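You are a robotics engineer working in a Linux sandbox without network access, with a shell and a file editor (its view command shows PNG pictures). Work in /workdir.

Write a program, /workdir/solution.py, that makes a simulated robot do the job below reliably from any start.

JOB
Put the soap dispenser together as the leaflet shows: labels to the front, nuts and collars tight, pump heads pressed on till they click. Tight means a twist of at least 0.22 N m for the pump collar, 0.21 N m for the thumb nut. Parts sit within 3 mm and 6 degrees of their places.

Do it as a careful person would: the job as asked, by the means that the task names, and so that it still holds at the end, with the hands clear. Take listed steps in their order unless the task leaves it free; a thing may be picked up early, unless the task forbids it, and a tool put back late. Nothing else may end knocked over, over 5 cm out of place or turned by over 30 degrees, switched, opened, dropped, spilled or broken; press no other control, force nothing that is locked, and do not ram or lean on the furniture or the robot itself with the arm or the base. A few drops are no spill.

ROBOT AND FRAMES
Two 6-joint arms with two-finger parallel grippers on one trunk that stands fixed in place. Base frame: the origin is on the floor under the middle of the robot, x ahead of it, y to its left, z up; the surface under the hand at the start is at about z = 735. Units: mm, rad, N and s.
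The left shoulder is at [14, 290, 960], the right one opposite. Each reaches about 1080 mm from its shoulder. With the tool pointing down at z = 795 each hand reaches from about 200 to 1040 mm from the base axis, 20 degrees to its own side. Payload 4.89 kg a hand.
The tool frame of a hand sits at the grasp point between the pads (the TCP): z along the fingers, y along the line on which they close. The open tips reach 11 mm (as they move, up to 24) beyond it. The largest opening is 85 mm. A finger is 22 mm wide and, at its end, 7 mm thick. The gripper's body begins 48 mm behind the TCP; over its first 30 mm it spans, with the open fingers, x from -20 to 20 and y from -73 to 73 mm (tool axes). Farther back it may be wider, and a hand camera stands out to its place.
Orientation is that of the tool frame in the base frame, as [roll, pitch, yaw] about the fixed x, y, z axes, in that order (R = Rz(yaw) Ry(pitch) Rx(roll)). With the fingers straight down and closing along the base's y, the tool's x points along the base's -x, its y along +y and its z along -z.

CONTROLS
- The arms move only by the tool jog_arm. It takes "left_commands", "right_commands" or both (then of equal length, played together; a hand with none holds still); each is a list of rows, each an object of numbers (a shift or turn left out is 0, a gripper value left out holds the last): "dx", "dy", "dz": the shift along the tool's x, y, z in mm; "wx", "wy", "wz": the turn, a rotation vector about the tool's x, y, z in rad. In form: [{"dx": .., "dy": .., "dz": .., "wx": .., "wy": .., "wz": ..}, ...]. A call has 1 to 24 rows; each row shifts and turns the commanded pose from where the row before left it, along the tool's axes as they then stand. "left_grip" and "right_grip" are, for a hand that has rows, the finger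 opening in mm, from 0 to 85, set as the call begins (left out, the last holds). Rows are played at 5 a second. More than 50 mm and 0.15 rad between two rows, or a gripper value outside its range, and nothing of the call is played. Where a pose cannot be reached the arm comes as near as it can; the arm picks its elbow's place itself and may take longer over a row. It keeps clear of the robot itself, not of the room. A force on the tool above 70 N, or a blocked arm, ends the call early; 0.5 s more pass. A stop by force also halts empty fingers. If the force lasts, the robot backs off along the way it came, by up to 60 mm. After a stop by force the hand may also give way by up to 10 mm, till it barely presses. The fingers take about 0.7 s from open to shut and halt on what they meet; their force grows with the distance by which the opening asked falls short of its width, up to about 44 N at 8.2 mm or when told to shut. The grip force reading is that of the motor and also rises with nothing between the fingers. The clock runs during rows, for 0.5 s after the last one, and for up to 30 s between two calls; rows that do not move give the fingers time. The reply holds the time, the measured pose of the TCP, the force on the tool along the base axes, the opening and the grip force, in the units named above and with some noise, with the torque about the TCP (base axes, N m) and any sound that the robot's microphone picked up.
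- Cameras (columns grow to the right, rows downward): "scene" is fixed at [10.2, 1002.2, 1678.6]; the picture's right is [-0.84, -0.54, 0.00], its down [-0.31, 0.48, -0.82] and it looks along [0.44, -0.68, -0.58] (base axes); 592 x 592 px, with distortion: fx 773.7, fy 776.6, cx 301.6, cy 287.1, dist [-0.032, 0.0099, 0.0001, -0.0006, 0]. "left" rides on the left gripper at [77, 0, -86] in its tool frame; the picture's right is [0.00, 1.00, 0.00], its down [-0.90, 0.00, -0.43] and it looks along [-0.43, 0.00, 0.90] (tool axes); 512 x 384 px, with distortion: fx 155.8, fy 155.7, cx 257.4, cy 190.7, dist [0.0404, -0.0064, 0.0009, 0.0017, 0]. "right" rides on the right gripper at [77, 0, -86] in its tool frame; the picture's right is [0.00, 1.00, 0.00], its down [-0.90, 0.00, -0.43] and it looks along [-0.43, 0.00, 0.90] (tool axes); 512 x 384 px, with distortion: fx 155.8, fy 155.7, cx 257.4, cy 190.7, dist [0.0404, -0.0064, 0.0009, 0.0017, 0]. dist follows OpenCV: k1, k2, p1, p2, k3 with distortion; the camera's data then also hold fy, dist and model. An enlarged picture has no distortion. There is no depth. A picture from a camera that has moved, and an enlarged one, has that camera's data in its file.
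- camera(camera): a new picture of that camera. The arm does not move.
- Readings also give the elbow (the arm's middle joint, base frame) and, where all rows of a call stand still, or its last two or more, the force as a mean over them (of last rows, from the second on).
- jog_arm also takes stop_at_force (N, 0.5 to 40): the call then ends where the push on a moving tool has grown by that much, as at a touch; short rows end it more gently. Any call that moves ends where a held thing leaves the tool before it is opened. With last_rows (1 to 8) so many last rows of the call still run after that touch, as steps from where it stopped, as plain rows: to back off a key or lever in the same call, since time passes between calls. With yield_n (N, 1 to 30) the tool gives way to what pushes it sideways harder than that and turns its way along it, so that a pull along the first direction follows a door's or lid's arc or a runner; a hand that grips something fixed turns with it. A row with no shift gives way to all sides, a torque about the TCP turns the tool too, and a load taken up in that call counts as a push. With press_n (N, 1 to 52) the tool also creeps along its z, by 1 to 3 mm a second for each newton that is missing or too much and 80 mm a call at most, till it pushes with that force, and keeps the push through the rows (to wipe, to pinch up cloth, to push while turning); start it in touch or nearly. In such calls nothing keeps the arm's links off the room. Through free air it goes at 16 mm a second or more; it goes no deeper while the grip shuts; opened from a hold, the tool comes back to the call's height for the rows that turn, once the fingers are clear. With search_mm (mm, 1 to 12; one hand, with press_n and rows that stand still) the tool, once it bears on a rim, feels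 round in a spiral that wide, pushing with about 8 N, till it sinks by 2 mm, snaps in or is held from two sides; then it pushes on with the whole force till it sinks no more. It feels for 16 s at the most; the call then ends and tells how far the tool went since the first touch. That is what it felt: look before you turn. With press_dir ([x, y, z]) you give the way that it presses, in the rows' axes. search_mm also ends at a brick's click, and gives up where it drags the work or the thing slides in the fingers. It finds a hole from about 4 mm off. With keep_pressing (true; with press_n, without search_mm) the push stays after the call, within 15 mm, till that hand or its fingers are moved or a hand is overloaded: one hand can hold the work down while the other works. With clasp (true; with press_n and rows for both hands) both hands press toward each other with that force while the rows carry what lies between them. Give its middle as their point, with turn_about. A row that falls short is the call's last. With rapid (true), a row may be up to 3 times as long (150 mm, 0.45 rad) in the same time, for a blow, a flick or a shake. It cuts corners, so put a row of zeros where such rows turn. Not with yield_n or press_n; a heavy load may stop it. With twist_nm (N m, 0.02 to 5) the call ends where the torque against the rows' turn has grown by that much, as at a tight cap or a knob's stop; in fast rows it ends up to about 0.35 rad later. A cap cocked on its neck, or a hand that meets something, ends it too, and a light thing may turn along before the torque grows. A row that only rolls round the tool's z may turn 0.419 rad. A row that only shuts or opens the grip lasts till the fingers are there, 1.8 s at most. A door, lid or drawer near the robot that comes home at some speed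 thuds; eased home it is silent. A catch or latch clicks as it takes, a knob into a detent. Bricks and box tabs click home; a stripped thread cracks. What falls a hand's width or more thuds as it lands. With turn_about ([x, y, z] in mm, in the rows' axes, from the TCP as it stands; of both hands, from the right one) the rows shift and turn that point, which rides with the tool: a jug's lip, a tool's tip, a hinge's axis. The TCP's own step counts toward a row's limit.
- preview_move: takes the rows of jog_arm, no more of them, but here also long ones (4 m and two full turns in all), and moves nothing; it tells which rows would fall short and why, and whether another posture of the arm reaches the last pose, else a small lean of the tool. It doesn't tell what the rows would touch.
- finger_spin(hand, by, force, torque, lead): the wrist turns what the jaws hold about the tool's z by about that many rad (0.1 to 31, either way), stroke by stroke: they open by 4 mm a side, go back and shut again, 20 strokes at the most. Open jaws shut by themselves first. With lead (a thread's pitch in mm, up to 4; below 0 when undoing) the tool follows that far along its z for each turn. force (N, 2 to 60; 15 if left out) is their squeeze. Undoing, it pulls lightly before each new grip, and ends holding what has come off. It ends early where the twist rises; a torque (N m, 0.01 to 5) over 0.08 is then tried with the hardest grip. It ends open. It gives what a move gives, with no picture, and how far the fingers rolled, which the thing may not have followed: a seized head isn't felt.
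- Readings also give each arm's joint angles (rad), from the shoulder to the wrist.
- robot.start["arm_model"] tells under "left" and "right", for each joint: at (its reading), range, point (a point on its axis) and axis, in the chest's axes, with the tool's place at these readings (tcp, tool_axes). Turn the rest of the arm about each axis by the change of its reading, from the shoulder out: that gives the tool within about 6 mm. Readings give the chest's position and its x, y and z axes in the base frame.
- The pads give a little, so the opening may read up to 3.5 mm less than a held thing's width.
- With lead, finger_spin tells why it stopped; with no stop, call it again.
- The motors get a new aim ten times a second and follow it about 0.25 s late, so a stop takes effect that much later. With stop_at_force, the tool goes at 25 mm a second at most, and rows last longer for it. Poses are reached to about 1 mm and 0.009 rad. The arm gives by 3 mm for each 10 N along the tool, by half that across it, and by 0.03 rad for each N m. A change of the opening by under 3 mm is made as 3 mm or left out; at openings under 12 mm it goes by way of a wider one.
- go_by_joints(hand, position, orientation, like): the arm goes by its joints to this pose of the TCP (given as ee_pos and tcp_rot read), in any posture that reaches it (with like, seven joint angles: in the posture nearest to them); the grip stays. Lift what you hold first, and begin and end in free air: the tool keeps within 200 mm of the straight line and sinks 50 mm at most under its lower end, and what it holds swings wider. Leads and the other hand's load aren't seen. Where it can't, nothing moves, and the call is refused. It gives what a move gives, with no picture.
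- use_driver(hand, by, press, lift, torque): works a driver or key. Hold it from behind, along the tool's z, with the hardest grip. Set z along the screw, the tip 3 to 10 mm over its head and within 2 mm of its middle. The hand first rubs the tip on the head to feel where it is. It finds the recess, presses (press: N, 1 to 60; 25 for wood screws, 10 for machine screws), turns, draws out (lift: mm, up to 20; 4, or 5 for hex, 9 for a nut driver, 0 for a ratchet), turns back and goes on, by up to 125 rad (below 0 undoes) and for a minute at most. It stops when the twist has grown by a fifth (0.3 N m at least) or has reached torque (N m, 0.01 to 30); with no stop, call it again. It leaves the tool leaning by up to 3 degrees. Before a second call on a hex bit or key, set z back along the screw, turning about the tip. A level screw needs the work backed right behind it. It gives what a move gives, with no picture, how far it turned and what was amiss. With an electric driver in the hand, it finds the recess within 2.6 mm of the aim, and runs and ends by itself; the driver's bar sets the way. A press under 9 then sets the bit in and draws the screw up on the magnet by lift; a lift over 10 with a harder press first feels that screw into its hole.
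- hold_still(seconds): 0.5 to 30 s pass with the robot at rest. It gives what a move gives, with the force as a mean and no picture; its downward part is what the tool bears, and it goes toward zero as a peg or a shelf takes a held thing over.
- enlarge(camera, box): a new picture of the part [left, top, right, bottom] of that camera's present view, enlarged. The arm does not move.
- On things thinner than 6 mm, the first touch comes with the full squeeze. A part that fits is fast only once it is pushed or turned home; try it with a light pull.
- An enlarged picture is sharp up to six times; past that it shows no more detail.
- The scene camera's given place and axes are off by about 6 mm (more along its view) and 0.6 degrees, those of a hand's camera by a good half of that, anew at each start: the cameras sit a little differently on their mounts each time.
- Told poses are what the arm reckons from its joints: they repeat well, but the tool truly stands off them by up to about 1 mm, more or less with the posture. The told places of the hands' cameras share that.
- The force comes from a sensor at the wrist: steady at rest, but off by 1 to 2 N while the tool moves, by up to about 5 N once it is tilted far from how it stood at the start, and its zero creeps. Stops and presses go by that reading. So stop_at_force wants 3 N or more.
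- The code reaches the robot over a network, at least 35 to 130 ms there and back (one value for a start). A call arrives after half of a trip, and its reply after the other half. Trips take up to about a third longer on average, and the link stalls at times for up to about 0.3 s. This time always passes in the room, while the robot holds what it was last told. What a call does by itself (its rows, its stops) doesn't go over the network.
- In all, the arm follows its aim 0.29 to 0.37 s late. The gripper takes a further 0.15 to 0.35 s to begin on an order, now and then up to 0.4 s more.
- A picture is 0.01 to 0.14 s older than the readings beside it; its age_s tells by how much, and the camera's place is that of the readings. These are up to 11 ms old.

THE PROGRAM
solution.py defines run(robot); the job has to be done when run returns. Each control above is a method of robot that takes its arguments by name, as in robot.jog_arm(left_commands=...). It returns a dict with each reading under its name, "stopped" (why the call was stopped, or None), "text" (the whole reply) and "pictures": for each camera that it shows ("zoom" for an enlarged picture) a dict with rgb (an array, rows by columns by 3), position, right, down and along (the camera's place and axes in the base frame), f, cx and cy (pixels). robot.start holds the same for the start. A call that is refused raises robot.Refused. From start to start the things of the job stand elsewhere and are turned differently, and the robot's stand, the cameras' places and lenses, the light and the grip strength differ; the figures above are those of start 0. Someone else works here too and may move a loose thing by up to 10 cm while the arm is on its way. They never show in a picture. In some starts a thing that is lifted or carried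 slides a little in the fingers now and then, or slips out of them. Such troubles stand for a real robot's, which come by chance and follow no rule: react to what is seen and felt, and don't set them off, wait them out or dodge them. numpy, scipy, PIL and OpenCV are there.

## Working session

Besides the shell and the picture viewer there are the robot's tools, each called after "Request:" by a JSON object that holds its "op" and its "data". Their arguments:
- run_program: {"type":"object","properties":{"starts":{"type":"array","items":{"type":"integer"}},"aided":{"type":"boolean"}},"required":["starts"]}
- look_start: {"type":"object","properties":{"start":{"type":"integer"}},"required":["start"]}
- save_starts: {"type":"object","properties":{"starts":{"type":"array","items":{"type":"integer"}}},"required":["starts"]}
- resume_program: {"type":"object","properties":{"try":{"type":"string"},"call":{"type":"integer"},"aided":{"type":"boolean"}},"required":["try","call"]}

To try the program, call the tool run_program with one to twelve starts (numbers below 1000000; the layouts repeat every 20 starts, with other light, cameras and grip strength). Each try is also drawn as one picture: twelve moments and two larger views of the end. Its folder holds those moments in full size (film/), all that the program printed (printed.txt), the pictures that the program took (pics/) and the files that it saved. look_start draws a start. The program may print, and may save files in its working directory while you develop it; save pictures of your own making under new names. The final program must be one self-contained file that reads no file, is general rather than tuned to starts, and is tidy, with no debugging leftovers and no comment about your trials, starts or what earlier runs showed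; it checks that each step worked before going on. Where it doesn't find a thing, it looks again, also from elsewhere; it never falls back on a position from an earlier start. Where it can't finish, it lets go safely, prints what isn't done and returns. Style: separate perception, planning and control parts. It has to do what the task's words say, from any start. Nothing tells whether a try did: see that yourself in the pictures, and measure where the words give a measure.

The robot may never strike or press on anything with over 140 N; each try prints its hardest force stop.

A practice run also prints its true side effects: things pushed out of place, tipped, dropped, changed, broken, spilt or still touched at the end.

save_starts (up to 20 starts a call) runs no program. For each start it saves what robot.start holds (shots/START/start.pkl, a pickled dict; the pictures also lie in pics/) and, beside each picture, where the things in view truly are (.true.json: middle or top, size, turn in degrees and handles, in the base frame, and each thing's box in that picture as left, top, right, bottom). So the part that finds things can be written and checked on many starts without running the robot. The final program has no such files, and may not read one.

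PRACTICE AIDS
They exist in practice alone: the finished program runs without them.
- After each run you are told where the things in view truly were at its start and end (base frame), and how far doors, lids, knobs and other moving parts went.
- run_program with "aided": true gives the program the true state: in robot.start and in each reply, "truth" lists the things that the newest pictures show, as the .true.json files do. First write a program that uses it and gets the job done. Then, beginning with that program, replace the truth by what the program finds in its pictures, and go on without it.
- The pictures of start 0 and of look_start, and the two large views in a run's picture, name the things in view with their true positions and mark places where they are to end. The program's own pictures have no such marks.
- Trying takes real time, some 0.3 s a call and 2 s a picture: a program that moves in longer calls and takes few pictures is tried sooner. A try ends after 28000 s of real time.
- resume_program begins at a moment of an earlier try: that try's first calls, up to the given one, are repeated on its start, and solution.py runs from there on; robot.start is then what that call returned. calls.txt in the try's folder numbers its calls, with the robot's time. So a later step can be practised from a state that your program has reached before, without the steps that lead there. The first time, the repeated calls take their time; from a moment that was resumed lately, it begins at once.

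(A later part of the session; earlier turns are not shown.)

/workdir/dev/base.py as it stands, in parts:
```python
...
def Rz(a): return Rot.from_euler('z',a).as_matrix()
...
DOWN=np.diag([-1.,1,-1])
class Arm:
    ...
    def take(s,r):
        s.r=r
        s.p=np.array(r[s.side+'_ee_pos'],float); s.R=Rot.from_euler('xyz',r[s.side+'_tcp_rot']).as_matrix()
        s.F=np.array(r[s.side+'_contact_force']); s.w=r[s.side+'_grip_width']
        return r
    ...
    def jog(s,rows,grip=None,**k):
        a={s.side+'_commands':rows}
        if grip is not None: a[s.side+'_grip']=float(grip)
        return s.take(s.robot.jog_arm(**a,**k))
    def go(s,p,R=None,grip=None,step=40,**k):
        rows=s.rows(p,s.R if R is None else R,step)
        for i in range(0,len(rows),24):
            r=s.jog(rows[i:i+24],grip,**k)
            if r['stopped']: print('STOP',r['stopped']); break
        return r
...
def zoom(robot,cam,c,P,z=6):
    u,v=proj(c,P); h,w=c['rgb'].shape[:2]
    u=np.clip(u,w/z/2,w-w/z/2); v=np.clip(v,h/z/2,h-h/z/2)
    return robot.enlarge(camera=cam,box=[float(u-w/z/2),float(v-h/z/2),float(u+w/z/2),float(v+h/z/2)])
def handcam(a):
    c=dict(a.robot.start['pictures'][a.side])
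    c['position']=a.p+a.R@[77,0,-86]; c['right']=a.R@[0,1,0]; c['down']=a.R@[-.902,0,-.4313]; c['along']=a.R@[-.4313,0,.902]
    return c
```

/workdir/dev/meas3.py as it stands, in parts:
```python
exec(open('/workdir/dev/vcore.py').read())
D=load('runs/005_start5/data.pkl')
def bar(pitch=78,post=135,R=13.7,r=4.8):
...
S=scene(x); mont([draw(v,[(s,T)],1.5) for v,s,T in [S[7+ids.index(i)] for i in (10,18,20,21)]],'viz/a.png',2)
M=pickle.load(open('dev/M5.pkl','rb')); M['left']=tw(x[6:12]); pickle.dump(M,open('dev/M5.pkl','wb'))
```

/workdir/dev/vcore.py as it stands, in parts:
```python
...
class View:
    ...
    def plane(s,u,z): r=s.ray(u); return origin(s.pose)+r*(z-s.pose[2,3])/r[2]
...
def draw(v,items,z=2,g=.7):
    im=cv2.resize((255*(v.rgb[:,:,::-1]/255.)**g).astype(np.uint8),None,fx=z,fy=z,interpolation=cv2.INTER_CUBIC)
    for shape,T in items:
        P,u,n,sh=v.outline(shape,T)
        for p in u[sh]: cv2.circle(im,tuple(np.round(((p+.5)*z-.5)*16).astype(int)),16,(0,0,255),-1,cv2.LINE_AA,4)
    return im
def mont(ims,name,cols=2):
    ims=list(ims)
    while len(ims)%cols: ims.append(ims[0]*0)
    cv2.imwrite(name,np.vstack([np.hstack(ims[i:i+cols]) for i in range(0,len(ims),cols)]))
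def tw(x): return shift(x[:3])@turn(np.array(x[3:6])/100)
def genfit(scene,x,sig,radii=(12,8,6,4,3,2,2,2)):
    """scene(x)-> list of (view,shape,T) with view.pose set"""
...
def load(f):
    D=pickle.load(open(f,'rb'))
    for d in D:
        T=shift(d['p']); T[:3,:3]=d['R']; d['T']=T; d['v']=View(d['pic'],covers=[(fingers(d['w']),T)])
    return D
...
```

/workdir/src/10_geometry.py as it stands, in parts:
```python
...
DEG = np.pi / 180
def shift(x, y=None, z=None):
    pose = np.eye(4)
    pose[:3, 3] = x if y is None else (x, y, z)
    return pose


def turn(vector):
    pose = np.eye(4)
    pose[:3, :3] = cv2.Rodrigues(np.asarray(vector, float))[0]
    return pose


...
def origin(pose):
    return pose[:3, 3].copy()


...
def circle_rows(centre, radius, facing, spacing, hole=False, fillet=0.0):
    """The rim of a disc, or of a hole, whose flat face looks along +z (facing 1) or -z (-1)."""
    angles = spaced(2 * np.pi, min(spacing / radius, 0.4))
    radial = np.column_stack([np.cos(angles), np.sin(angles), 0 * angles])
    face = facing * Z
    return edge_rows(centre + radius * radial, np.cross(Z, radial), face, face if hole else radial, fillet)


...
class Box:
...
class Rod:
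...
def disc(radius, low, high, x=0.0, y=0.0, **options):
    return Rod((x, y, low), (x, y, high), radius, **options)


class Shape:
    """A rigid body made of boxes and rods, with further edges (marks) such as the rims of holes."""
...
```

View /workdir/viz/a.png

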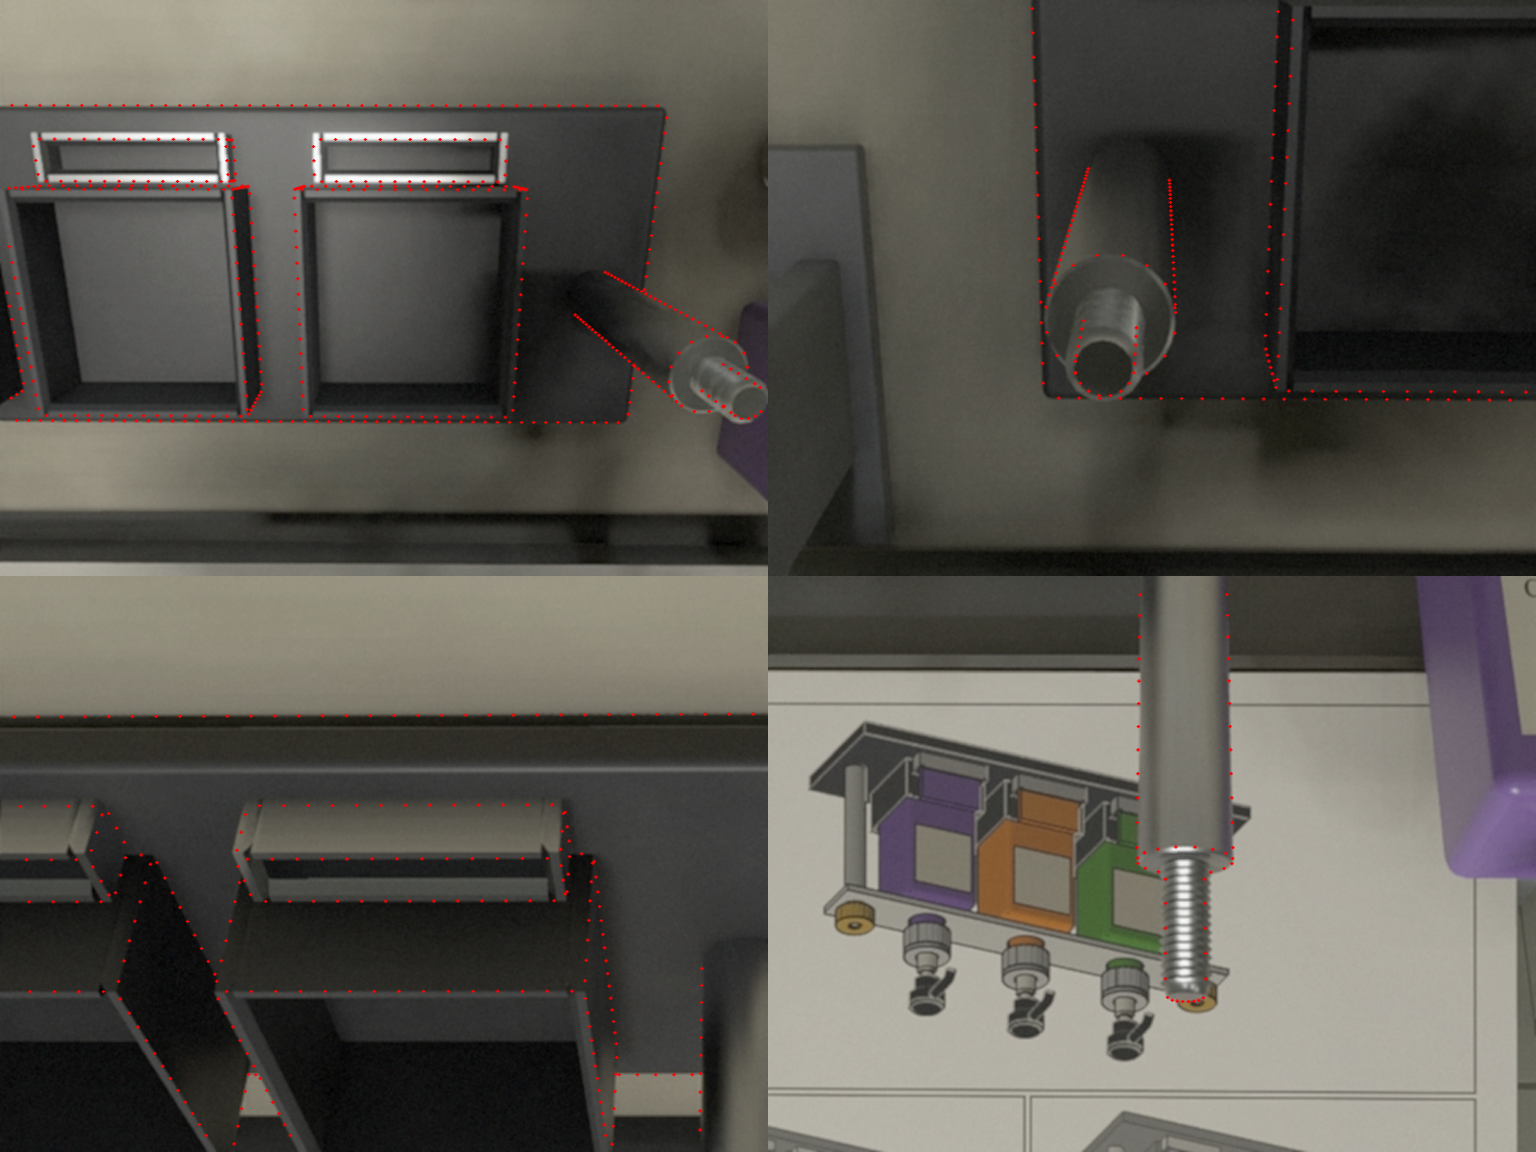

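```bash
cd /workdir; cat > dev/meas4.py <<'E'
exec(open('/workdir/dev/vcore.py').read())
D=load('runs/005_start5/data.pkl'); M=pickle.load(open('dev/M5.pkl','rb'))
marks=[circle_rows(np.array([x,0,5.]),rr,1,3,hole=True) for x,rr in ((-135,4.8),(-78,13.7),(0,13.7),(78,13.7),(135,4.8))]
BAR=Shape([Box((0,0,2.5),(300,40,5))],5,marks)
def scene(x):
    T=shift(551,-15,757)@turn(-90*DEG*Z)@tw(x[:6])
    for d in D[34:]: d['v'].pose=d['v'].told@tw(x[6:12])
    return [(D[i]['v'],BAR,T) for i in range(34,41)]
x,sd,q=genfit(scene,[0,0,0,0,0,.7,1.1,1.5,0,-.47,0,-.35],[3]*3+[.1,.1,.01]+[4]*3+[1]*3); print(x,q); M['right']=tw(x[6:]); pickle.dump(M,open('dev/M5.pkl','wb'))
for d in D: d['v'].pose=d['v'].told@M[d['side']]
v=D[10]['v']; print('slot',[v.plane(np.array(u)/1.5-.17,770.5).round(2) for u in ((410,133),(410,141),(410,174),(410,183),(315,158),(507,158))], 'stand x 695.64')
ims=[]
def run(name,mk,names,x0,T0,ids,show,radii=(24,16,12,8,6,4,3,2,2,2),zs=.05):
    def scene(x):
        s=mk(*x[6:]); return [(D[i]['v'],s,T0@tw(x[:6])) for i in ids]
    x,_,_=genfit(scene,[0]*6+x0,[3,3,zs,.05,.05,3]+[.001]*len(x0),radii[:5])
    x,sd,q=genfit(scene,x,[3,3,zs,.05,.05,3]+[1]*len(x0),radii[3:])
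    print(name,origin(T0@tw(x[:6])),q,dict(zip(names.split(),x[6:].round(2).tolist())))
    S=scene(x)
    for i in show: v,s,T=S[ids.index(i)]; ims.append(draw(v,[(s,T)],1))
B=turn(-90*DEG*Z)
def rect(y,w,z0,z1): return Box((0,y,(z0+z1)/2),(w,.1,z1-z0))
run('bottle',lambda w,h,f,r,H,ri,lw,l0,l1:Shape([Box((0,0,h/2),(w,w,h),f),disc(r,h,H,rims=(1,)),rect(-w/2-.1,lw,l0,l1)],3,[circle_rows(np.array([0,0,H-1]),ri,1,2,hole=True)]),'w h f r H ri lw l0 l1',[54,108,3,13,133,9,44,48,98],shift(725,199,746.5)@B,[26,27,19,21],[26,27])
run('collar',lambda r,h,ri:Shape([disc(r,0,h,fillet=.01),disc(r-.7,0,h)],2,[circle_rows(h*Z,ri,1,2,hole=True)]),'r h ri',[17,20,8],shift(634,284,746.5)@B,[29,30,33],[30])
run('nut',lambda r,h,ri,h0,r0:Shape([disc(r,h0,h),disc(r0,0,h0)],2,[circle_rows(h*Z,ri,1,2,hole=True)]),'r h ri h0 r0',[14,16,4.5,4,9],shift(549,325,746.5)@B,[30,32,33],[33])
run('tag',lambda w,t,h:Shape([Box((0,0,h/2),(w,t,h),.8)],2),'w t h',[46,5,34],shift(553,-315,746.5)@B,[42,43,46],[42])
run('head',lambda r,h,h0,r0,nz,nl,nr,ey,ez:Shape([disc(r,h0,h,fillet=1.5),disc(r0,0,h0),Rod((0,-12,nz),(0,-nl,nz),nr,rims=()),Rod((0,-nl,nz),(0,-ey,ez),nr,rims=(1,))],2),'r h h0 r0 nz nl nr ey ez',[13,23,11,9,17,34,3.5,41,11],shift(647,-314,746.5)@B,[43,45,46],[45,46])
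run('pump',lambda fr,f0,f1,r1,h1,r2,h2,r3,h3,r4:Shape([disc(fr,f0,f1),disc(r1,f1,h1),disc(r2,h1,h2),disc(r3,h3,f0,rims=()),disc(r4,0,h3-10)],2),'fr f0 f1 r1 h1 r2 h2 r3 h3 r4',[12,118,120,7,134,4,153,7,88,2.5],shift(733,-314,750.5)@B,[48,49,50,46],[48,49,50])
mont(ims,'viz/a.png',4)
E
time python3 dev/meas4.py
```

```text
[ 0.28 -0.03 -0.64 -0.01  0.02  0.7   1.39  1.27  0.03 -0.57 -0.18 -0.09] [0.74, 0.81, 0.7, 0.89, 0.6, 0.86, 0.93]
slot [array([650.63,  63.75, 770.5 ]), array([652.62,  63.8 , 770.5 ]), array([660.97,  63.97, 770.5 ]), array([663.29,  64.02, 770.5 ]), array([657.09,  37.34, 770.5 ]), array([656.68,  90.93, 770.5 ])] stand x 695.64
bottle [724.13 199.34 746.48] [0.66, 0.74, 0.81, 0.95] {'w': 54.1, 'h': 105.5, 'f': 4.77, 'r': 11.82, 'H': 133.13, 'ri': 9.0, 'lw': 44.12, 'l0': 49.05, 'l1': 95.38}
collar [633.68 283.49 746.53] [0.59, 0.38, 0.54] {'r': 17.14, 'h': 20.13, 'ri': 7.96}
nut [548.38 324.96 746.48] [0.66, 0.66, 0.83] {'r': 13.94, 'h': 15.67, 'ri': 4.49, 'h0': 4.39, 'r0': 8.63}
tag [ 552.98 -315.16  746.54] [0.84, 0.63, 0.99] {'w': 46.13, 't': 5.37, 'h': 33.76}
head [ 647.91 -314.62  746.48] [0.61, 0.72, 0.61] {'r': 12.94, 'h': 22.67, 'h0': 11.76, 'r0': 8.45, 'nz': 18.29, 'nl': 35.84, 'nr': 3.37, 'ey': 41.04, 'ez': 11.39}
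pump [ 732.78 -314.06  750.59] [0.6, 0.71, 0.72, 0.73] {'fr': 12.04, 'f0': 120.06, 'f1': 120.07, 'r1': 7.03, 'h1': 135.03, 'r2': 4.04, 'h2': 153.55, 'r3': 7.44, 'h3': 87.69, 'r4': 2.93}
real	0m3.822s
user	0m3.742s
sys	0m0.275s
```

View /workdir/viz/a.png

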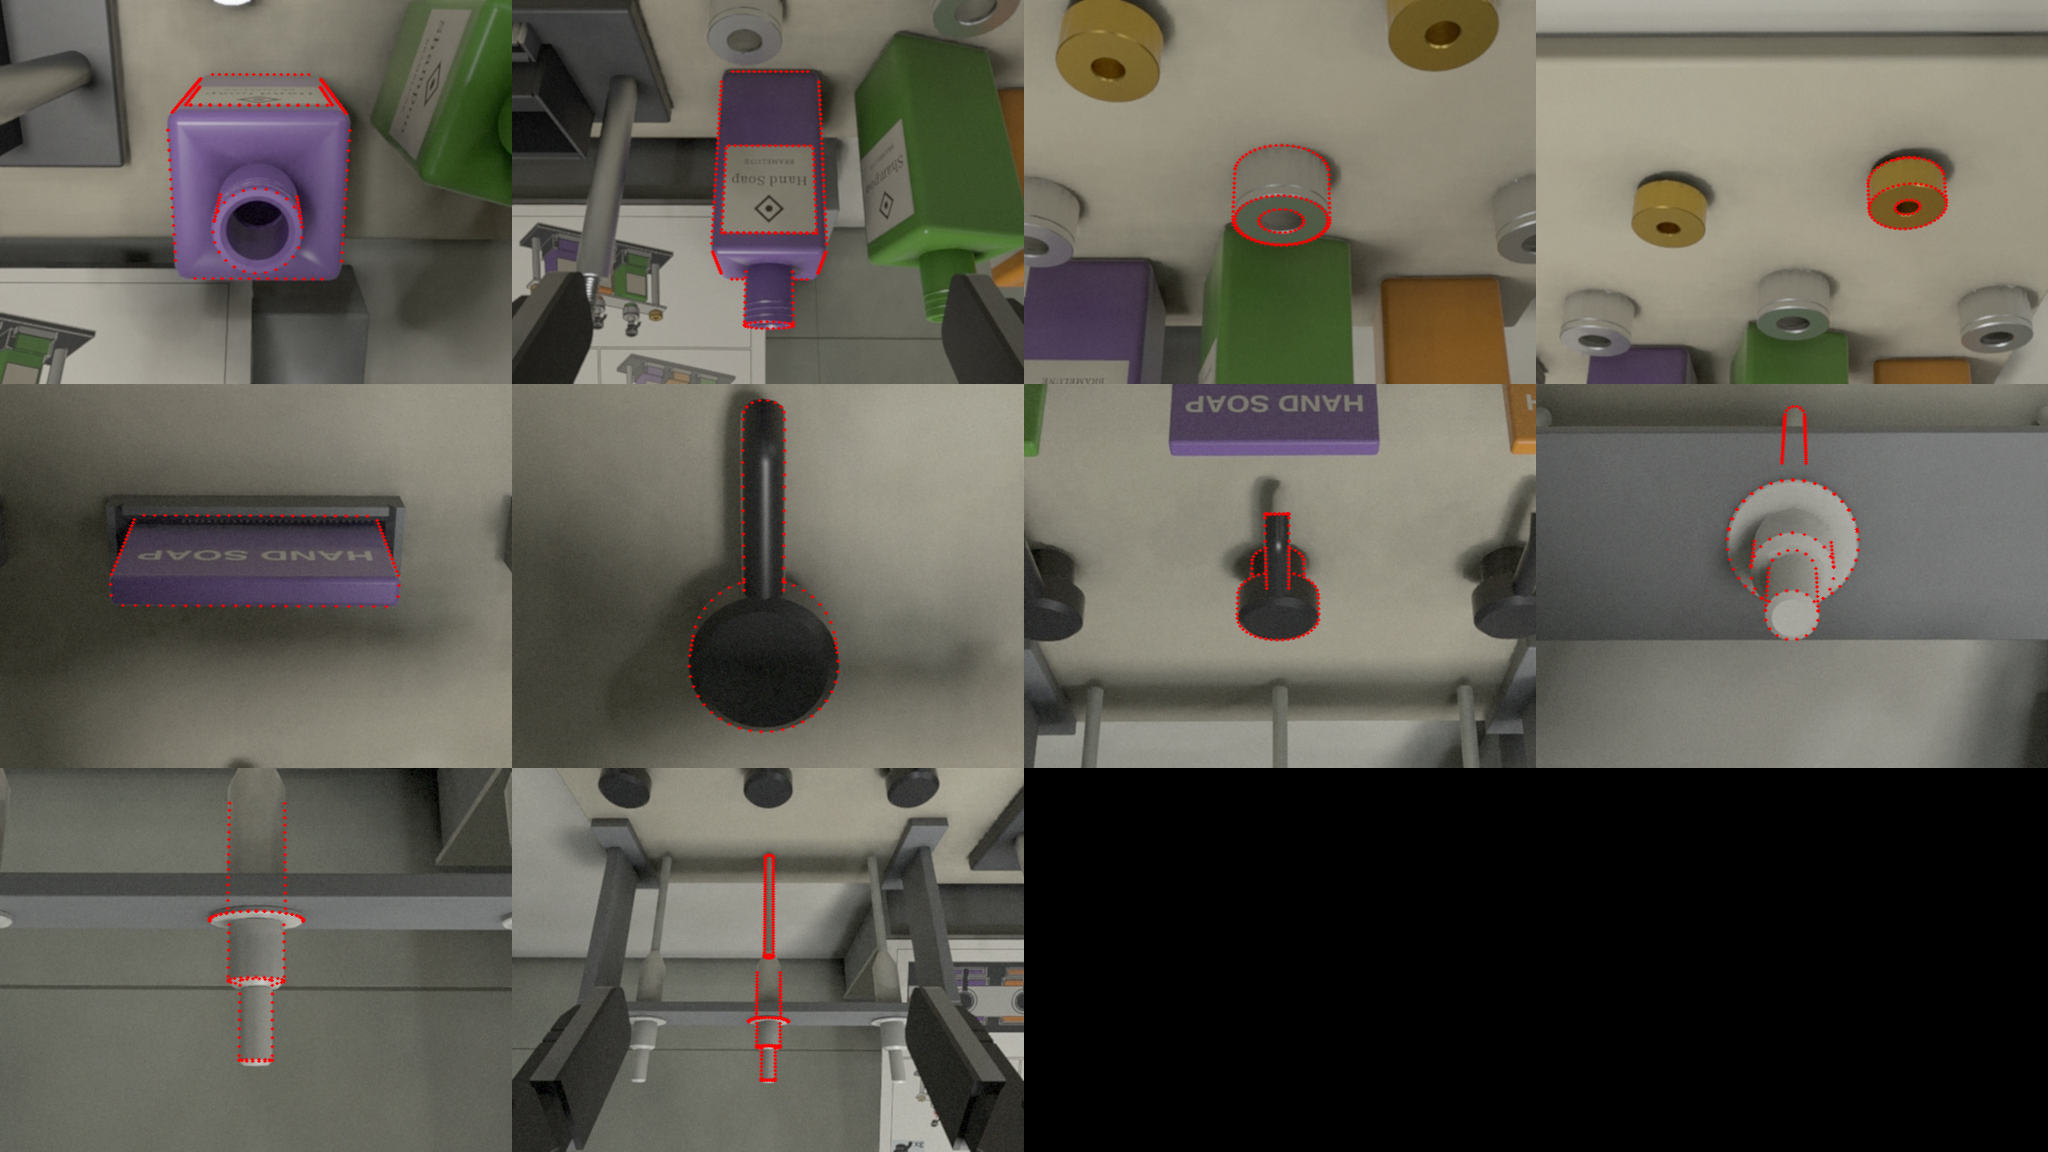

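```bash
cd /workdir; cat > dev/exp_common.py <<'E'
def tip(w): return 11+np.sqrt(57.15**2-(w/2-4.9)**2)-43.04
def rep(a,msg):
    r=a.r; s=a.side
    extra=[l for l in r['text'].split('\n') if not any(l.startswith(k) for k in ('time_s','left_','right_','chest','left joints','right joints'))]
    print(f"{msg}: t={r['time_s']} p={a.p} rot={r[s+'_tcp_rot']} F={a.F} M={r[s+'_wrist_torque']} w={a.w} g={r[s+'_gripper_force']} stop={r['stopped']} {extra}")
Y0=Rz(0.0065)
def S(x,y,z): return np.array([695.7,-14.04,747])+Y0@np.array([y,-x,z])
def up(a,z): a.go([a.p[0],a.p[1],z])
def pick(a,xy,ztip,w,R,op=14,hi=960):
    a.go([*xy,hi],R,grip=min(85,w+op)); a.go([*xy,ztip+tip(w)+20],R); a.go([*xy,ztip+tip(w)],R,step=10,stop_at_force=8); rep(a,' at')
    a.jog([{}],grip=max(0,w-10)); rep(a,' shut'); a.go(a.p+[0,0,20],step=5); rep(a,' lifted'); up(a,hi); rep(a,' up')
def put(a,P,R,h=25,f=5,over=2):
    a.go([P[0],P[1],a.p[2]],R); a.go(P+[0,0,h],R); a.go(P+[0,0,h],R); rep(a,' over %s'%P.round(1)); zoom(a.robot,a.side,handcam(a),a.p+[0,0,-30],2.5)
    a.go(P-[0,0,over],R,step=3,stop_at_force=f); rep(a,' down')
def rel(a,w,hi=960):
    a.jog([{}],grip=w); rep(a,' open'); up(a,hi)
def tr(robot,a,n):
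    r=robot.camera(camera=a.side); print([(t['name'],t['centre'],t['yaw'],t['tilt'],t['foot_top_z']) for t in r['truth'] if n in t['name'] or 'stand' in t['name']])
E
cat dev/base.py dev/exp_common.py > solution.py; cat >> solution.py <<'E'
def run(robot):
    L=Arm(robot,'left'); R=Arm(robot,'right'); D=Y0@DOWN
    L.go([420,420,1000],DOWN)
    for w in (85,54,30,8):
        L.go([420,420,775],DOWN,grip=w); L.jog([{}]*3); L.go([420,420,740],DOWN,step=2,stop_at_force=4); rep(L,'touch %d exp %.1f'%(w,735+tip(w)))
    L.go([420,420,1000],DOWN)
    for xy,x in (((553.5,-390.1),-78),((552.5,-240.2),0),((553,-315.16),78)):
        print('TAG'); pick(R,np.array(xy)-[5,0],766,46,D); put(R,S(x,-39-5,12+19+tip(46)),D); rel(R,56); tr(robot,R,'tag')
    R.go([450,-420,1000],DOWN)
    for xy,yaw,x in (((699,280),-15,-78),((738,356),2,0),((724.3,199.3),-89.6,78)):
        print('BOTTLE'); pick(L,xy,747+110,24,Rz(np.radians(yaw+90))@DOWN,hi=1060); put(L,S(x,0,12+110+tip(24)),D,h=40); rel(L,40,1000); tr(robot,L,'bottle')
    print('BAR'); Q=Rz(-np.pi/2)@D
    pick(L,(551+0.2-39*.007,-15+39),751,40,Q); put(L,S(-39,0,117.5-6+tip(40)),Q,h=36); rel(L,50); tr(robot,L,'bar')
E
```

```text
(no output)
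```

Request:
{"op": "run_program", "data": {"starts": [5], "aided": true}}

```text
start 5: the program ran to its end; ended at 181 s after 113 calls; force stops 0; side effects: none; picture: runs/006_start5/film.png
truly, at the start (base frame, mm): dispenser stand middle [691.0, -14.0, 816.0], turned -90.0 degrees; green dispenser bottle middle [699.0, 280.0, 813.0], turned -15.0 degrees; dip pump middle [732.0, -239.0, 828.0], turned -90.0 degrees; green name tag middle [553.0, -390.0, 764.0], turned -90.0 degrees; orange dispenser bottle middle [738.0, 356.0, 813.0], turned 2.0 degrees; dip pump middle [733.0, -314.0, 828.0], turned -90.0 degrees; orange name tag middle [552.0, -240.0, 764.0], turned -90.0 degrees; purple dispenser bottle middle [725.0, 199.0, 813.0], turned -90.0 degrees; dip pump middle [733.0, -389.0, 828.0], turned -90.0 degrees; purple name tag middle [553.0, -315.0, 764.0], turned -90.0 degrees; lock bar middle [551.0, -15.0, 759.0], turned -90.0 degrees; pump collar middle [634.0, 284.0, 757.0], turned -90.0 degrees; pump head middle [632.0, -239.0, 758.0], turned -90.0 degrees; pump collar middle [648.0, 381.0, 757.0], turned -5.0 degrees; pump head middle [632.0, -314.0, 758.0], turned -90.0 degrees; pump collar middle [654.0, 188.0, 757.0], turned 134.0 degrees
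truly, at the end (base frame, mm): dispenser stand middle [691.0, -14.0, 816.0], turned -90.0 degrees; green dispenser bottle middle [695.0, 64.0, 825.0], turned -89.0 degrees; dip pump middle [732.0, -239.0, 828.0], turned -90.0 degrees; green name tag middle [657.0, 64.0, 776.0], turned -89.0 degrees; orange dispenser bottle middle [696.0, -14.0, 825.0], turned -90.0 degrees; dip pump middle [733.0, -314.0, 828.0], turned -90.0 degrees; orange name tag middle [657.0, -14.0, 776.0], turned -89.0 degrees; purple dispenser bottle middle [696.0, -92.0, 825.0], turned -90.0 degrees; dip pump middle [733.0, -389.0, 828.0], turned -90.0 degrees; purple name tag middle [657.0, -92.0, 776.0], turned -90.0 degrees; lock bar middle [697.0, -14.0, 867.0], turned -89.0 degrees; pump collar middle [634.0, 284.0, 757.0], turned -90.0 degrees; pump head middle [632.0, -239.0, 758.0], turned -90.0 degrees; pump collar middle [648.0, 381.0, 757.0], turned -5.0 degrees; pump head middle [632.0, -314.0, 758.0], turned -90.0 degrees; pump collar middle [654.0, 188.0, 757.0], turned 134.0 degrees
1.4] rot=[3.135, -0.005, -3.136] F=[ 0.  -0.6 -0.9] M=[0.13, 0.0, -0.03] w=23.9 g=33.2 stop=None []
 up: t=150.9 p=[ 724.1  200.6 1060.2] rot=[3.135, -0.005, -3.135] F=[ 0.4 -0.6 -1.1] M=[0.09, 0.06, -0.01] w=23.9 g=33.2 stop=None []
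 over [696.2 -92.  893.7]: t=155.7 p=[696.7 -92.2 933.3] rot=[3.137, -0.002, -3.136] F=[ 0.6 -0.2 -0.7] M=[0.04, 0.1, 0.0] w=23.9 g=32.8 stop=None []
STOP stopped in row 6 (left hand): the force on the tool changed by as much as was asked; the commanded pose now lies on the row's line, as far along as the tool got
 down: t=157.7 p=[696.6 -92.2 922.1] rot=[3.138, -0.002, -3.136] F=[ 0.5 -0.6  0.8] M=[0.07, 0.07, -0.03] w=23.9 g=32.8 stop=stopped in row 6 (left hand): the force on the tool changed by as much as was asked; the commanded pose now lies on the row's line, as far along as the tool got ["stopped in row 6 (left hand): the force on the tool changed by as much as was asked; the commanded pose now lies on the row's line, as far along as the tool got"]
 open: t=159.0 p=[696.5 -92.2 922.1] rot=[3.138, -0.002, -3.136] F=[ 0.4 -0.6 -0.2] M=[0.1, 0.08, 0.0] w=39.5 g=0.0 stop=None []
[('dispenser stand', [691.0, -14.0, 816.0], -90.0, 0, [747.0, 885.0]), ('green dispenser bottle', [695.0, 64.0, 825.0], -89.0, 0, [759.0, 892.0]), ('orange dispenser bottle', [696.0, -14.0, 825.0], -90.0, 0, [759.0, 892.0]), ('purple dispenser bottle', [696.0, -92.0, 825.0], -90.0, 0, [759.0, 892.0])]
BAR
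 at: t=166.7 p=[551.1  24.  773.7] rot=[-3.141, -0.002, 1.571] F=[ 1.  -0.4  0. ] M=[0.06, 0.16, 0.0] w=53.6 g=0.0 stop=None []
 shut: t=168.2 p=[551.1  24.  773.8] rot=[-3.141, 0.0, 1.571] F=[ 1.2 -0.1  0.1] M=[0.01, 0.23, 0.0] w=40.0 g=34.5 stop=None []
 lifted: t=169.7 p=[550.7  24.5 794.1] rot=[-3.141, -0.004, 1.571] F=[ 0.5 -0.6 -2. ] M=[0.15, 0.1, -0.01] w=40.0 g=34.2 stop=None []
 up: t=171.4 p=[551.   24.3 960.2] rot=[-3.14, -0.004, 1.571] F=[ 0.4 -0.5 -2. ] M=[0.12, 0.07, -0.02] w=40.0 g=33.8 stop=None []
 over [695.4  25.  881.6]: t=174.9 p=[695.5  24.6 917.1] rot=[3.14, -0.002, 1.571] F=[ 0.3 -0.3 -1.3] M=[0.11, 0.06, -0.01] w=40.0 g=34.3 stop=None []
 down: t=178.3 p=[696.2  24.5 881.2] rot=[-3.138, 0.0, 1.578] F=[-0.4  0.2  2.5] M=[0.15, 0.01, -0.04] w=40.0 g=33.6 stop=None []
 open: t=179.4 p=[696.1  24.5 879.6] rot=[-3.138, 0.0, 1.578] F=[ 0.1 -0.2  0.1] M=[0.02, 0.03, 0.01] w=49.9 g=0.0 stop=None []
[('dispenser stand', [691.0, -14.0, 816.0], -90.0, 0, [747.0, 885.0]), ('lock bar', [697.0, -14.0, 867.0], -89.0, 0, [865.0, 870.0])]
```

```bash
cd /workdir; cut -c1-260 runs/006_start5/printed.txt | grep -v "^ up\|^ at\|^ open\|^ lifted"; tail -1 runs/006_start5/calls.txt
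```

```text
STOP stopped in row 17 (left hand): the force on the tool changed by as much as was asked; the commanded pose now lies on the row's line, as far along as the tool got
touch 85 exp 746.0: t=9.9 p=[420.5 420.5 745.7] rot=[3.14, -0.002, 3.141] F=[ 0.3 -0.2  0.7] M=[0.03, 0.04, 0.0] w=85.3 g=0.4 stop=stopped in row 17 (left hand): the force on the tool changed by as much as was asked; the commanded pose now lies on the row's li
STOP stopped in row 13 (left hand): the force on the tool changed by as much as was asked; the commanded pose now lies on the row's line, as far along as the tool got
touch 54 exp 755.7: t=15.9 p=[419.5 420.3 755.3] rot=[-3.138, 0.003, -3.141] F=[ 0.7 -0.5  0.2] M=[0.06, 0.08, 0.01] w=54.3 g=0.0 stop=stopped in row 13 (left hand): the force on the tool changed by as much as was asked; the commanded pose now lies on the row'
STOP stopped in row 11 (left hand): the force on the tool changed by as much as was asked; the commanded pose now lies on the row's line, as far along as the tool got
touch 30 exp 759.2: t=21.4 p=[420.2 420.1 758.4] rot=[3.14, -0.002, 3.142] F=[-0.1 -0.5  0.4] M=[0.07, 0.03, 0.0] w=30.4 g=0.0 stop=stopped in row 11 (left hand): the force on the tool changed by as much as was asked; the commanded pose now lies on the row's l
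STOP stopped in row 10 (left hand): the force on the tool changed by as much as was asked; the commanded pose now lies on the row's line, as far along as the tool got
touch 8 exp 760.1: t=26.8 p=[420.  419.9 759.2] rot=[-3.136, 0.004, -3.142] F=[ 0.1 -0.1  0. ] M=[0.03, -0.01, -0.01] w=8.8 g=0.1 stop=stopped in row 10 (left hand): the force on the tool changed by as much as was asked; the commanded pose now lies on the row'
TAG
 shut: t=35.1 p=[ 548.4 -390.3  788.3] rot=[-3.141, 0.0, 3.142] F=[0.2 0.  0.7] M=[0.01, 0.02, 0.0] w=46.0 g=31.2 stop=None []
 over [651.2  63.7 800.2]: t=43.6 p=[651.2  63.5 825. ] rot=[3.136, -0.002, -3.135] F=[0.4 0.1 0. ] M=[-0.02, 0.04, 0.0] w=46.0 g=32.0 stop=None []
STOP stopped in row 9 (right hand): the force on the tool changed by as much as was asked; the commanded pose now lies on the row's line, as far along as the tool got
 down: t=46.4 p=[651.7  63.9 800.3] rot=[-3.14, 0.005, -3.135] F=[-0.2 -0.4  1.4] M=[0.07, -0.05, 0.0] w=46.0 g=31.8 stop=stopped in row 9 (right hand): the force on the tool changed by as much as was asked; the commanded pose now lies on the row's line, as fa
[('dispenser stand', [691.0, -14.0, 816.0], -90.0, 0, [747.0, 885.0]), ('green name tag', [657.0, 64.0, 776.0], -89.0, 0, [759.0, 793.0]), ('orange name tag', [552.0, -240.0, 764.0], -90.0, 0, [747.0, 781.0]), ('purple name tag', [553.0, -315.0, 764.0], -90.0,
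TAG
 shut: t=56.5 p=[ 547.8 -239.6  788.6] rot=[-3.137, 0.001, -3.134] F=[0.1 0.3 0.4] M=[-0.01, 0.01, 0.01] w=46.0 g=33.6 stop=None []
 over [651.7 -14.3 800.2]: t=65.6 p=[651.6 -13.3 824.1] rot=[3.14, 0.0, -3.135] F=[ 0.1 -0.2 -0.1] M=[0.03, 0.01, 0.0] w=46.0 g=33.3 stop=None []
STOP stopped in row 8 (right hand): the force on the tool changed by as much as was asked; the commanded pose now lies on the row's line, as far along as the tool got
 down: t=67.9 p=[652.1 -13.6 809.6] rot=[3.14, 0.002, -3.135] F=[ 0.3 -0.2 -0.2] M=[0.02, 0.02, 0.0] w=46.0 g=33.1 stop=stopped in row 8 (right hand): the force on the tool changed by as much as was asked; the commanded pose now lies on the row's line, as far 
[('dispenser stand', [691.0, -14.0, 816.0], -90.0, 0, [747.0, 885.0]), ('green name tag', [657.0, 64.0, 776.0], -89.0, 0, [759.0, 793.0]), ('orange name tag', [657.0, -14.0, 776.0], -89.0, 0, [759.0, 793.0]), ('purple name tag', [553.0, -315.0, 764.0], -90.0, 
TAG
 shut: t=77.3 p=[ 548.2 -315.7  787.9] rot=[3.135, 0.0, -3.135] F=[ 0.1 -0.1  0.2] M=[0.01, 0.03, -0.02] w=46.0 g=33.8 stop=None []
 over [652.2 -92.3 800.2]: t=85.0 p=[653.3 -92.5 825.3] rot=[3.14, -0.002, -3.135] F=[-0.2 -0.2  0.1] M=[0.03, -0.03, 0.0] w=46.0 g=33.3 stop=None []
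 down: t=87.8 p=[652.4 -92.4 799.8] rot=[3.138, 0.005, -3.135] F=[ 1.4 -0.7  3.5] M=[0.09, -0.02, -0.03] w=46.0 g=33.3 stop=None []
[('dispenser stand', [691.0, -14.0, 816.0], -90.0, 0, [747.0, 885.0]), ('green name tag', [657.0, 64.0, 776.0], -89.0, 0, [759.0, 793.0]), ('orange name tag', [657.0, -14.0, 776.0], -89.0, 0, [759.0, 793.0]), ('purple name tag', [658.0, -92.0, 776.0], -90.0, 0
BOTTLE
 shut: t=101.3 p=[699.1 280.2 881.1] rot=[-3.14, 0.002, -1.834] F=[ 0.1  0.1 -0.3] M=[-0.04, 0.01, -0.01] w=23.9 g=33.5 stop=None []
 over [695.2  64.  893.7]: t=109.6 p=[695.   64.6 934.2] rot=[-3.142, -0.004, -3.137] F=[ 0.7 -0.3 -0.9] M=[0.05, 0.1, 0.01] w=23.9 g=33.9 stop=None []
 down: t=113.4 p=[695.2  64.  893.1] rot=[3.14, 0.002, -3.129] F=[0.6 0.5 1.2] M=[-0.06, 0.11, -0.04] w=23.9 g=33.7 stop=None []
[('dispenser stand', [691.0, -14.0, 816.0], -90.0, 0, [747.0, 885.0]), ('green dispenser bottle', [695.0, 64.0, 825.0], -89.0, 0, [759.0, 892.0]), ('orange dispenser bottle', [738.0, 356.0, 813.0], 2.0, 0, [747.0, 880.0]), ('purple dispenser bottle', [725.0, 1
BOTTLE
 shut: t=124.1 p=[738.4 356.  881.6] rot=[-3.14, -0.004, -1.531] F=[ 0.4 -1.   0.1] M=[0.14, 0.05, 0.0] w=23.9 g=32.6 stop=None []
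 over [695.7 -14.  893.7]: t=135.2 p=[696.1 -14.3 932.2] rot=[3.14, 0.0, -3.134] F=[ 0.8  0.  -0.5] M=[0.02, 0.12, 0.0] w=23.9 g=32.6 stop=None []
 down: t=138.8 p=[695.9 -14.2 893.4] rot=[-3.138, 0.005, 3.14] F=[ 0.  -0.1  2.5] M=[0.07, 0.08, 0.01] w=23.9 g=33.4 stop=None []
[('dispenser stand', [691.0, -14.0, 816.0], -90.0, 0, [747.0, 885.0]), ('green dispenser bottle', [695.0, 64.0, 825.0], -89.0, 0, [759.0, 892.0]), ('orange dispenser bottle', [696.0, -14.0, 825.0], -90.0, 0, [759.0, 892.0]), ('purple dispenser bottle', [725.0,
BOTTLE
 shut: t=147.9 p=[724.8 199.5 881.7] rot=[3.135, -0.005, -3.136] F=[ 0.5 -0.6  0.1] M=[0.1, 0.07, 0.0] w=23.9 g=33.2 stop=None []
 over [696.2 -92.  893.7]: t=155.7 p=[696.7 -92.2 933.3] rot=[3.137, -0.002, -3.136] F=[ 0.6 -0.2 -0.7] M=[0.04, 0.1, 0.0] w=23.9 g=32.8 stop=None []
STOP stopped in row 6 (left hand): the force on the tool changed by as much as was asked; the commanded pose now lies on the row's line, as far along as the tool got
 down: t=157.7 p=[696.6 -92.2 922.1] rot=[3.138, -0.002, -3.136] F=[ 0.5 -0.6  0.8] M=[0.07, 0.07, -0.03] w=23.9 g=32.8 stop=stopped in row 6 (left hand): the force on the tool changed by as much as was asked; the commanded pose now lies on the row's line, as 
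[('dispenser stand', [691.0, -14.0, 816.0], -90.0, 0, [747.0, 885.0]), ('green dispenser bottle', [695.0, 64.0, 825.0], -89.0, 0, [759.0, 892.0]), ('orange dispenser bottle', [696.0, -14.0, 825.0], -90.0, 0, [759.0, 892.0]), ('purple dispenser bottle', [696.0,
BAR
 shut: t=168.2 p=[551.1  24.  773.8] rot=[-3.141, 0.0, 1.571] F=[ 1.2 -0.1  0.1] M=[0.01, 0.23, 0.0] w=40.0 g=34.5 stop=None []
 over [695.4  25.  881.6]: t=174.9 p=[695.5  24.6 917.1] rot=[3.14, -0.002, 1.571] F=[ 0.3 -0.3 -1.3] M=[0.11, 0.06, -0.01] w=40.0 g=34.3 stop=None []
 down: t=178.3 p=[696.2  24.5 881.2] rot=[-3.138, 0.0, 1.578] F=[-0.4  0.2  2.5] M=[0.15, 0.01, -0.04] w=40.0 g=33.6 stop=None []
[('dispenser stand', [691.0, -14.0, 816.0], -90.0, 0, [747.0, 885.0]), ('lock bar', [697.0, -14.0, 867.0], -89.0, 0, [865.0, 870.0])]
113 180.8 s camera
```

```bash
cd /workdir; sed -i "s/stop={r\['stopped'\]} {extra}/{[e[:230] if 'as much as was asked; the comm' not in e else 'TOUCH' for e in extra]}/" dev/exp_common.py; sed -i "s/print('STOP',r\['stopped'\]); //" dev/base.py; cat dev/base.py dev/exp_common.py > solution.py; cat >> solution.py <<'E'
def run(robot):
    L=Arm(robot,'left'); R=Arm(robot,'right'); D=Y0@DOWN
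    a=R; p=a.p.copy(); Rc=a.R.copy()
    np.set_printoptions(precision=1,suppress=True)
    def mv(d,n=1,**k):
        nonlocal p
        t=Rc.T@np.array(d,float)/n; p=p+d
        a.jog([dict(dx=t[0],dy=t[1],dz=t[2])]*n,**k); print(d,n,k,a.p-p,1000*Rot.from_matrix(a.R@Rc.T).as_rotvec())
    mv([0,0,0]);mv([0,0,0])
    for rep_ in range(2):
        mv([100,0,0],3);mv([0,0,0]); a.take(robot.hold_still(seconds=1)); print('hold',a.p-p); mv([0,0,0],3)
        mv([.5,0,0]);mv([-.5,0,0]);mv([0,.3,0]);mv([0,-.3,0]);mv([0,0,-2]);mv([0,0,-2]);mv([0,0,-5],2);mv([0,0,-5],2);mv([0,0,-10],4,stop_at_force=5);mv([0,0,-10],4);mv([0,0,-20],8);mv([0,0,-20],2);mv([0,0,0]);mv([-100,0,74],4);mv([0,0,0])
E
```

```text
(no output)
```

Request:
{"op": "resume_program", "data": {"try": "runs/006_start5", "call": 113, "aided": true}}

```text
start 5: the program ran to its end; ended at 227 s after 40 calls; force stops 0; side effects: none; picture: runs/007_start5/film.png
truly, at the start (base frame, mm): dispenser stand middle [691.0, -14.0, 816.0], turned -90.0 degrees; green dispenser bottle middle [699.0, 280.0, 813.0], turned -15.0 degrees; dip pump middle [732.0, -239.0, 828.0], turned -90.0 degrees; green name tag middle [553.0, -390.0, 764.0], turned -90.0 degrees; orange dispenser bottle middle [738.0, 356.0, 813.0], turned 2.0 degrees; dip pump middle [733.0, -314.0, 828.0], turned -90.0 degrees; orange name tag middle [552.0, -240.0, 764.0], turned -90.0 degrees; purple dispenser bottle middle [725.0, 199.0, 813.0], turned -90.0 degrees; dip pump middle [733.0, -389.0, 828.0], turned -90.0 degrees; purple name tag middle [553.0, -315.0, 764.0], turned -90.0 degrees; lock bar middle [551.0, -15.0, 759.0], turned -90.0 degrees; pump collar middle [634.0, 284.0, 757.0], turned -90.0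 degrees; pump head middle [632.0, -239.0, 758.0], turned -90.0 degrees; pump collar middle [648.0, 381.0, 757.0], turned -5.0 degrees; pump head middle [632.0, -314.0, 758.0], turned -90.0 degrees; pump collar middle [654.0, 188.0, 757.0], turned 134.0 degrees
truly, at the end (base frame, mm): dispenser stand middle [691.0, -14.0, 816.0], turned -90.0 degrees; green dispenser bottle middle [695.0, 64.0, 825.0], turned -89.0 degrees; dip pump middle [732.0, -239.0, 828.0], turned -90.0 degrees; green name tag middle [657.0, 64.0, 776.0], turned -89.0 degrees; orange dispenser bottle middle [696.0, -14.0, 825.0], turned -90.0 degrees; dip pump middle [733.0, -314.0, 828.0], turned -90.0 degrees; orange name tag middle [657.0, -14.0, 776.0], turned -89.0 degrees; purple dispenser bottle middle [696.0, -92.0, 825.0], turned -90.0 degrees; dip pump middle [733.0, -389.0, 828.0], turned -90.0 degrees; purple name tag middle [657.0, -92.0, 776.0], turned -90.0 degrees; lock bar middle [697.0, -14.0, 867.0], turned -89.0 degrees; pump collar middle [634.0, 284.0, 757.0], turned -90.0 degrees; pump head middle [632.0, -239.0, 758.0], turned -90.0 degrees; pump collar middle [648.0, 381.0, 757.0], turned -5.0 degrees; pump head middle [632.0, -314.0, 758.0], turned -90.0 degrees; pump collar middle [654.0, 188.0, 757.0], turned 134.0 degrees
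[0, 0, 0] 1 {} [0. 0. 0.] [0. 0. 0.]
[0, 0, 0] 1 {} [0.1 0.  0. ] [0. 0. 0.]
[100, 0, 0] 3 {} [0.  0.4 0.6] [ 0.  2. -0.]
[0, 0, 0] 1 {} [-0.2  0.2  0.1] [ 0. -0. -1.]
hold [-0.2  0.2  0.1]
[0, 0, 0] 3 {} [-0.2  0.2  0.1] [ 0. -0. -1.]
[0.5, 0, 0] 1 {} [-0.1 -0.3  0.2] [0. 0. 0.]
[-0.5, 0, 0] 1 {} [ 0.4 -0.3  0.1] [0. 0. 0.]
[0, 0.3, 0] 1 {} [-0.2  0.2  0. ] [0. 0. 0.]
[0, -0.3, 0] 1 {} [-0.1  0.4  0. ] [0. 0. 0.]
[0, 0, -2] 1 {} [-0.2  0.3 -0.1] [0. 0. 0.]
[0, 0, -2] 1 {} [0.  0.4 0.5] [0. 0. 0.]
[0, 0, -5] 2 {} [0.4 0.2 0.1] [0. 0. 0.]
[0, 0, -5] 2 {} [ 0.3 -0.2  0.4] [0. 0. 0.]
[0, 0, -10] 4 {'stop_at_force': 5} [0.3 0.1 0.5] [0. 0. 0.]
[0, 0, -10] 4 {} [-0.2 -0.5  0. ] [0. 0. 0.]
[0, 0, -20] 8 {} [0.7 0.  0.1] [0. 0. 0.]
[0, 0, -20] 2 {} [ 0.  -1.  -0.4] [0. 0. 0.]
[0, 0, 0] 1 {} [-0.1 -1.  -0.3] [0. 0. 0.]
[-100, 0, 74] 4 {} [-0.1 -0.4 -0.2] [ 1.2 -4.  -1. ]
[0, 0, 0] 1 {} [-0.3  0.   0. ] [ 0.2 -0.  -1. ]
[100, 0, 0] 3 {} [ 0.4  0.3 -0.3] [ 0.  3. -0.]
[0, 0, 0] 1 {} [ 0.   0.  -0.5] [ 0.2 -0.   0.2]
hold [ 0.   0.  -0.5]
[0, 0, 0] 3 {} [ 0.   0.  -0.5] [ 0.2 -0.   0.2]
[0.5, 0, 0] 1 {} [-0.5  0.  -0.5] [ 0.2 -0.   0.2]
[-0.5, 0, 0] 1 {} [ 0.   0.  -0.4] [ 0.2 -0.   0.2]
[0, 0.3, 0] 1 {} [ 0.  -0.3 -0.5] [ 0.2 -0.   0.2]
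[0, -0.3, 0] 1 {} [ 0.   0.  -0.5] [ 0.2 -0.   0.2]
[0, 0, -2] 1 {} [0.  0.  0.5] [ 0.2 -0.   0.2]
[0, 0, -2] 1 {} [ 0.1 -0.1  0.4] [ 0.2 -0.   0.2]
[0, 0, -5] 2 {} [0.3 0.4 0.4] [ 0.2 -0.   0.2]
[0, 0, -5] 2 {} [0.1 0.1 0.1] [ 0.2 -0.   0.2]
[0, 0, -10] 4 {'stop_at_force': 5} [0.  0.1 0.2] [ 0.2 -0.   0.2]
[0, 0, -10] 4 {} [-0.4 -0.4  0.2] [ 0.2 -0.   0.2]
[0, 0, -20] 8 {} [0.5 0.  0.3] [ 0.2 -0.   0.2]
[0, 0, -20] 2 {} [0.2 0.  0.2] [ 0.2 -0.   0.2]
[0, 0, 0] 1 {} [0.1 0.  0.1] [ 0.2 -0.   0.2]
[-100, 0, 74] 4 {} [-0.3 -0.4 -0.2] [ 0.2 -3.  -1. ]
[0, 0, 0] 1 {} [-0.1 -0.3  0.1] [ 0. -0. -1.]
```

```bash
cd /workdir; cat dev/base.py dev/exp_common.py > solution.py; cat >> solution.py <<'E'
def run(robot):
    L=Arm(robot,'left'); R=Arm(robot,'right'); D=Y0@DOWN
    Q=Rz(-np.pi/2)@D
    print('NUT'); pick(L,(548.4,325),747+5,28,D); put(L,S(-135,0,122.5+5+tip(28)),D,h=24)
    for i in range(5):
        t=time.time(); L.take(robot.finger_spin(hand='left',by=31,force=15,torque=0.3,lead=1.5)); rep(L,'spin %.0f'%(time.time()-t)); print(L.r['text'].split('time_s')[0])
        if L.r['stopped']: break
    up(L,960); r=zoom(robot,'left',handcam(L),S(-135,0,130),6); print([t for t in r['truth'] if 'nut' in t['name'] or 'stand' in t['name']])
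    print('NUT'); pick(L,(561.7,236),747+5,28,D); put(L,S(135,0,122.5+5+tip(28)),Rz(1.8)@D,h=24)
    for i in range(20):
        L.jog([dict(wz=.4,dz=1.5*.4/6.283)]*10,twist_nm=.3); rep(L,'turn')
        if L.r['stopped']: break
        L.jog([{}],grip=36); rep(L,'  open'); L.jog([dict(wz=-.4)]*10); L.jog([{}],grip=18)
    L.take(robot.hold_still(seconds=1)); rep(L,'hold')
    rel(L,38); r=zoom(robot,'left',handcam(L),S(135,0,130),6); print([t for t in r['truth'] if 'nut' in t['name'] or 'stand' in t['name']])
    print('.'*2500)
E
```

```text
(no output)
```

Request:
{"op": "resume_program", "data": {"try": "runs/006_start5", "call": 113, "aided": true}}

```text
start 5: the program ran to its end; ended at 461 s after 68 calls; force stops 0; side effects: none; picture: runs/008_start5/film.png
truly, at the start (base frame, mm): dispenser stand middle [691.0, -14.0, 816.0], turned -90.0 degrees; green dispenser bottle middle [699.0, 280.0, 813.0], turned -15.0 degrees; dip pump middle [732.0, -239.0, 828.0], turned -90.0 degrees; green name tag middle [553.0, -390.0, 764.0], turned -90.0 degrees; orange dispenser bottle middle [738.0, 356.0, 813.0], turned 2.0 degrees; dip pump middle [733.0, -314.0, 828.0], turned -90.0 degrees; orange name tag middle [552.0, -240.0, 764.0], turned -90.0 degrees; purple dispenser bottle middle [725.0, 199.0, 813.0], turned -90.0 degrees; dip pump middle [733.0, -389.0, 828.0], turned -90.0 degrees; purple name tag middle [553.0, -315.0, 764.0], turned -90.0 degrees; lock bar middle [551.0, -15.0, 759.0], turned -90.0 degrees; pump collar middle [634.0, 284.0, 757.0], turned -90.0 degrees; pump head middle [632.0, -239.0, 758.0], turned -90.0 degrees; pump collar middle [648.0, 381.0, 757.0], turned -5.0 degrees; pump head middle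 [632.0, -314.0, 758.0], turned -90.0 degrees; pump collar middle [654.0, 188.0, 757.0], turned 134.0 degrees
truly, at the end (base frame, mm): dispenser stand middle [691.0, -14.0, 816.0], turned -90.0 degrees; green dispenser bottle middle [695.0, 64.0, 825.0], turned -89.0 degrees; dip pump middle [732.0, -239.0, 828.0], turned -90.0 degrees; green name tag middle [657.0, 64.0, 776.0], turned -89.0 degrees; orange dispenser bottle middle [696.0, -14.0, 825.0], turned -90.0 degrees; dip pump middle [733.0, -314.0, 828.0], turned -90.0 degrees; orange name tag middle [657.0, -14.0, 776.0], turned -89.0 degrees; purple dispenser bottle middle [696.0, -92.0, 825.0], turned -90.0 degrees; dip pump middle [733.0, -389.0, 828.0], turned -90.0 degrees; purple name tag middle [658.0, -92.0, 776.0], turned -90.0 degrees; lock bar middle [697.0, -14.0, 867.0], turned -90.0 degrees; pump collar middle [634.0, 284.0, 757.0], turned -90.0 degrees; pump head middle [632.0, -239.0, 758.0], turned -90.0 degrees; pump collar middle [648.0, 381.0, 757.0], turned -5.0 degrees; pump head middle [632.0, -314.0, 758.0], turned -90.0 degrees; pump collar middle [654.0, 188.0, 757.0], turned 134.0 degrees
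................................................................................................................................................................................................................................................................................................................................................................................................................................................................................................................................................................................................................................................................................................................................................................................................................................................................................................................................................................................................................................................................................................................................................................................................................................................................................................................................................................................................................................................................................................................................................................................................................................................................................................................................................................................................................................................................................................................................................................................................................................................................................................................................................................................................................................................................................................................................................................................................................................................................................................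...................................................................................................
```

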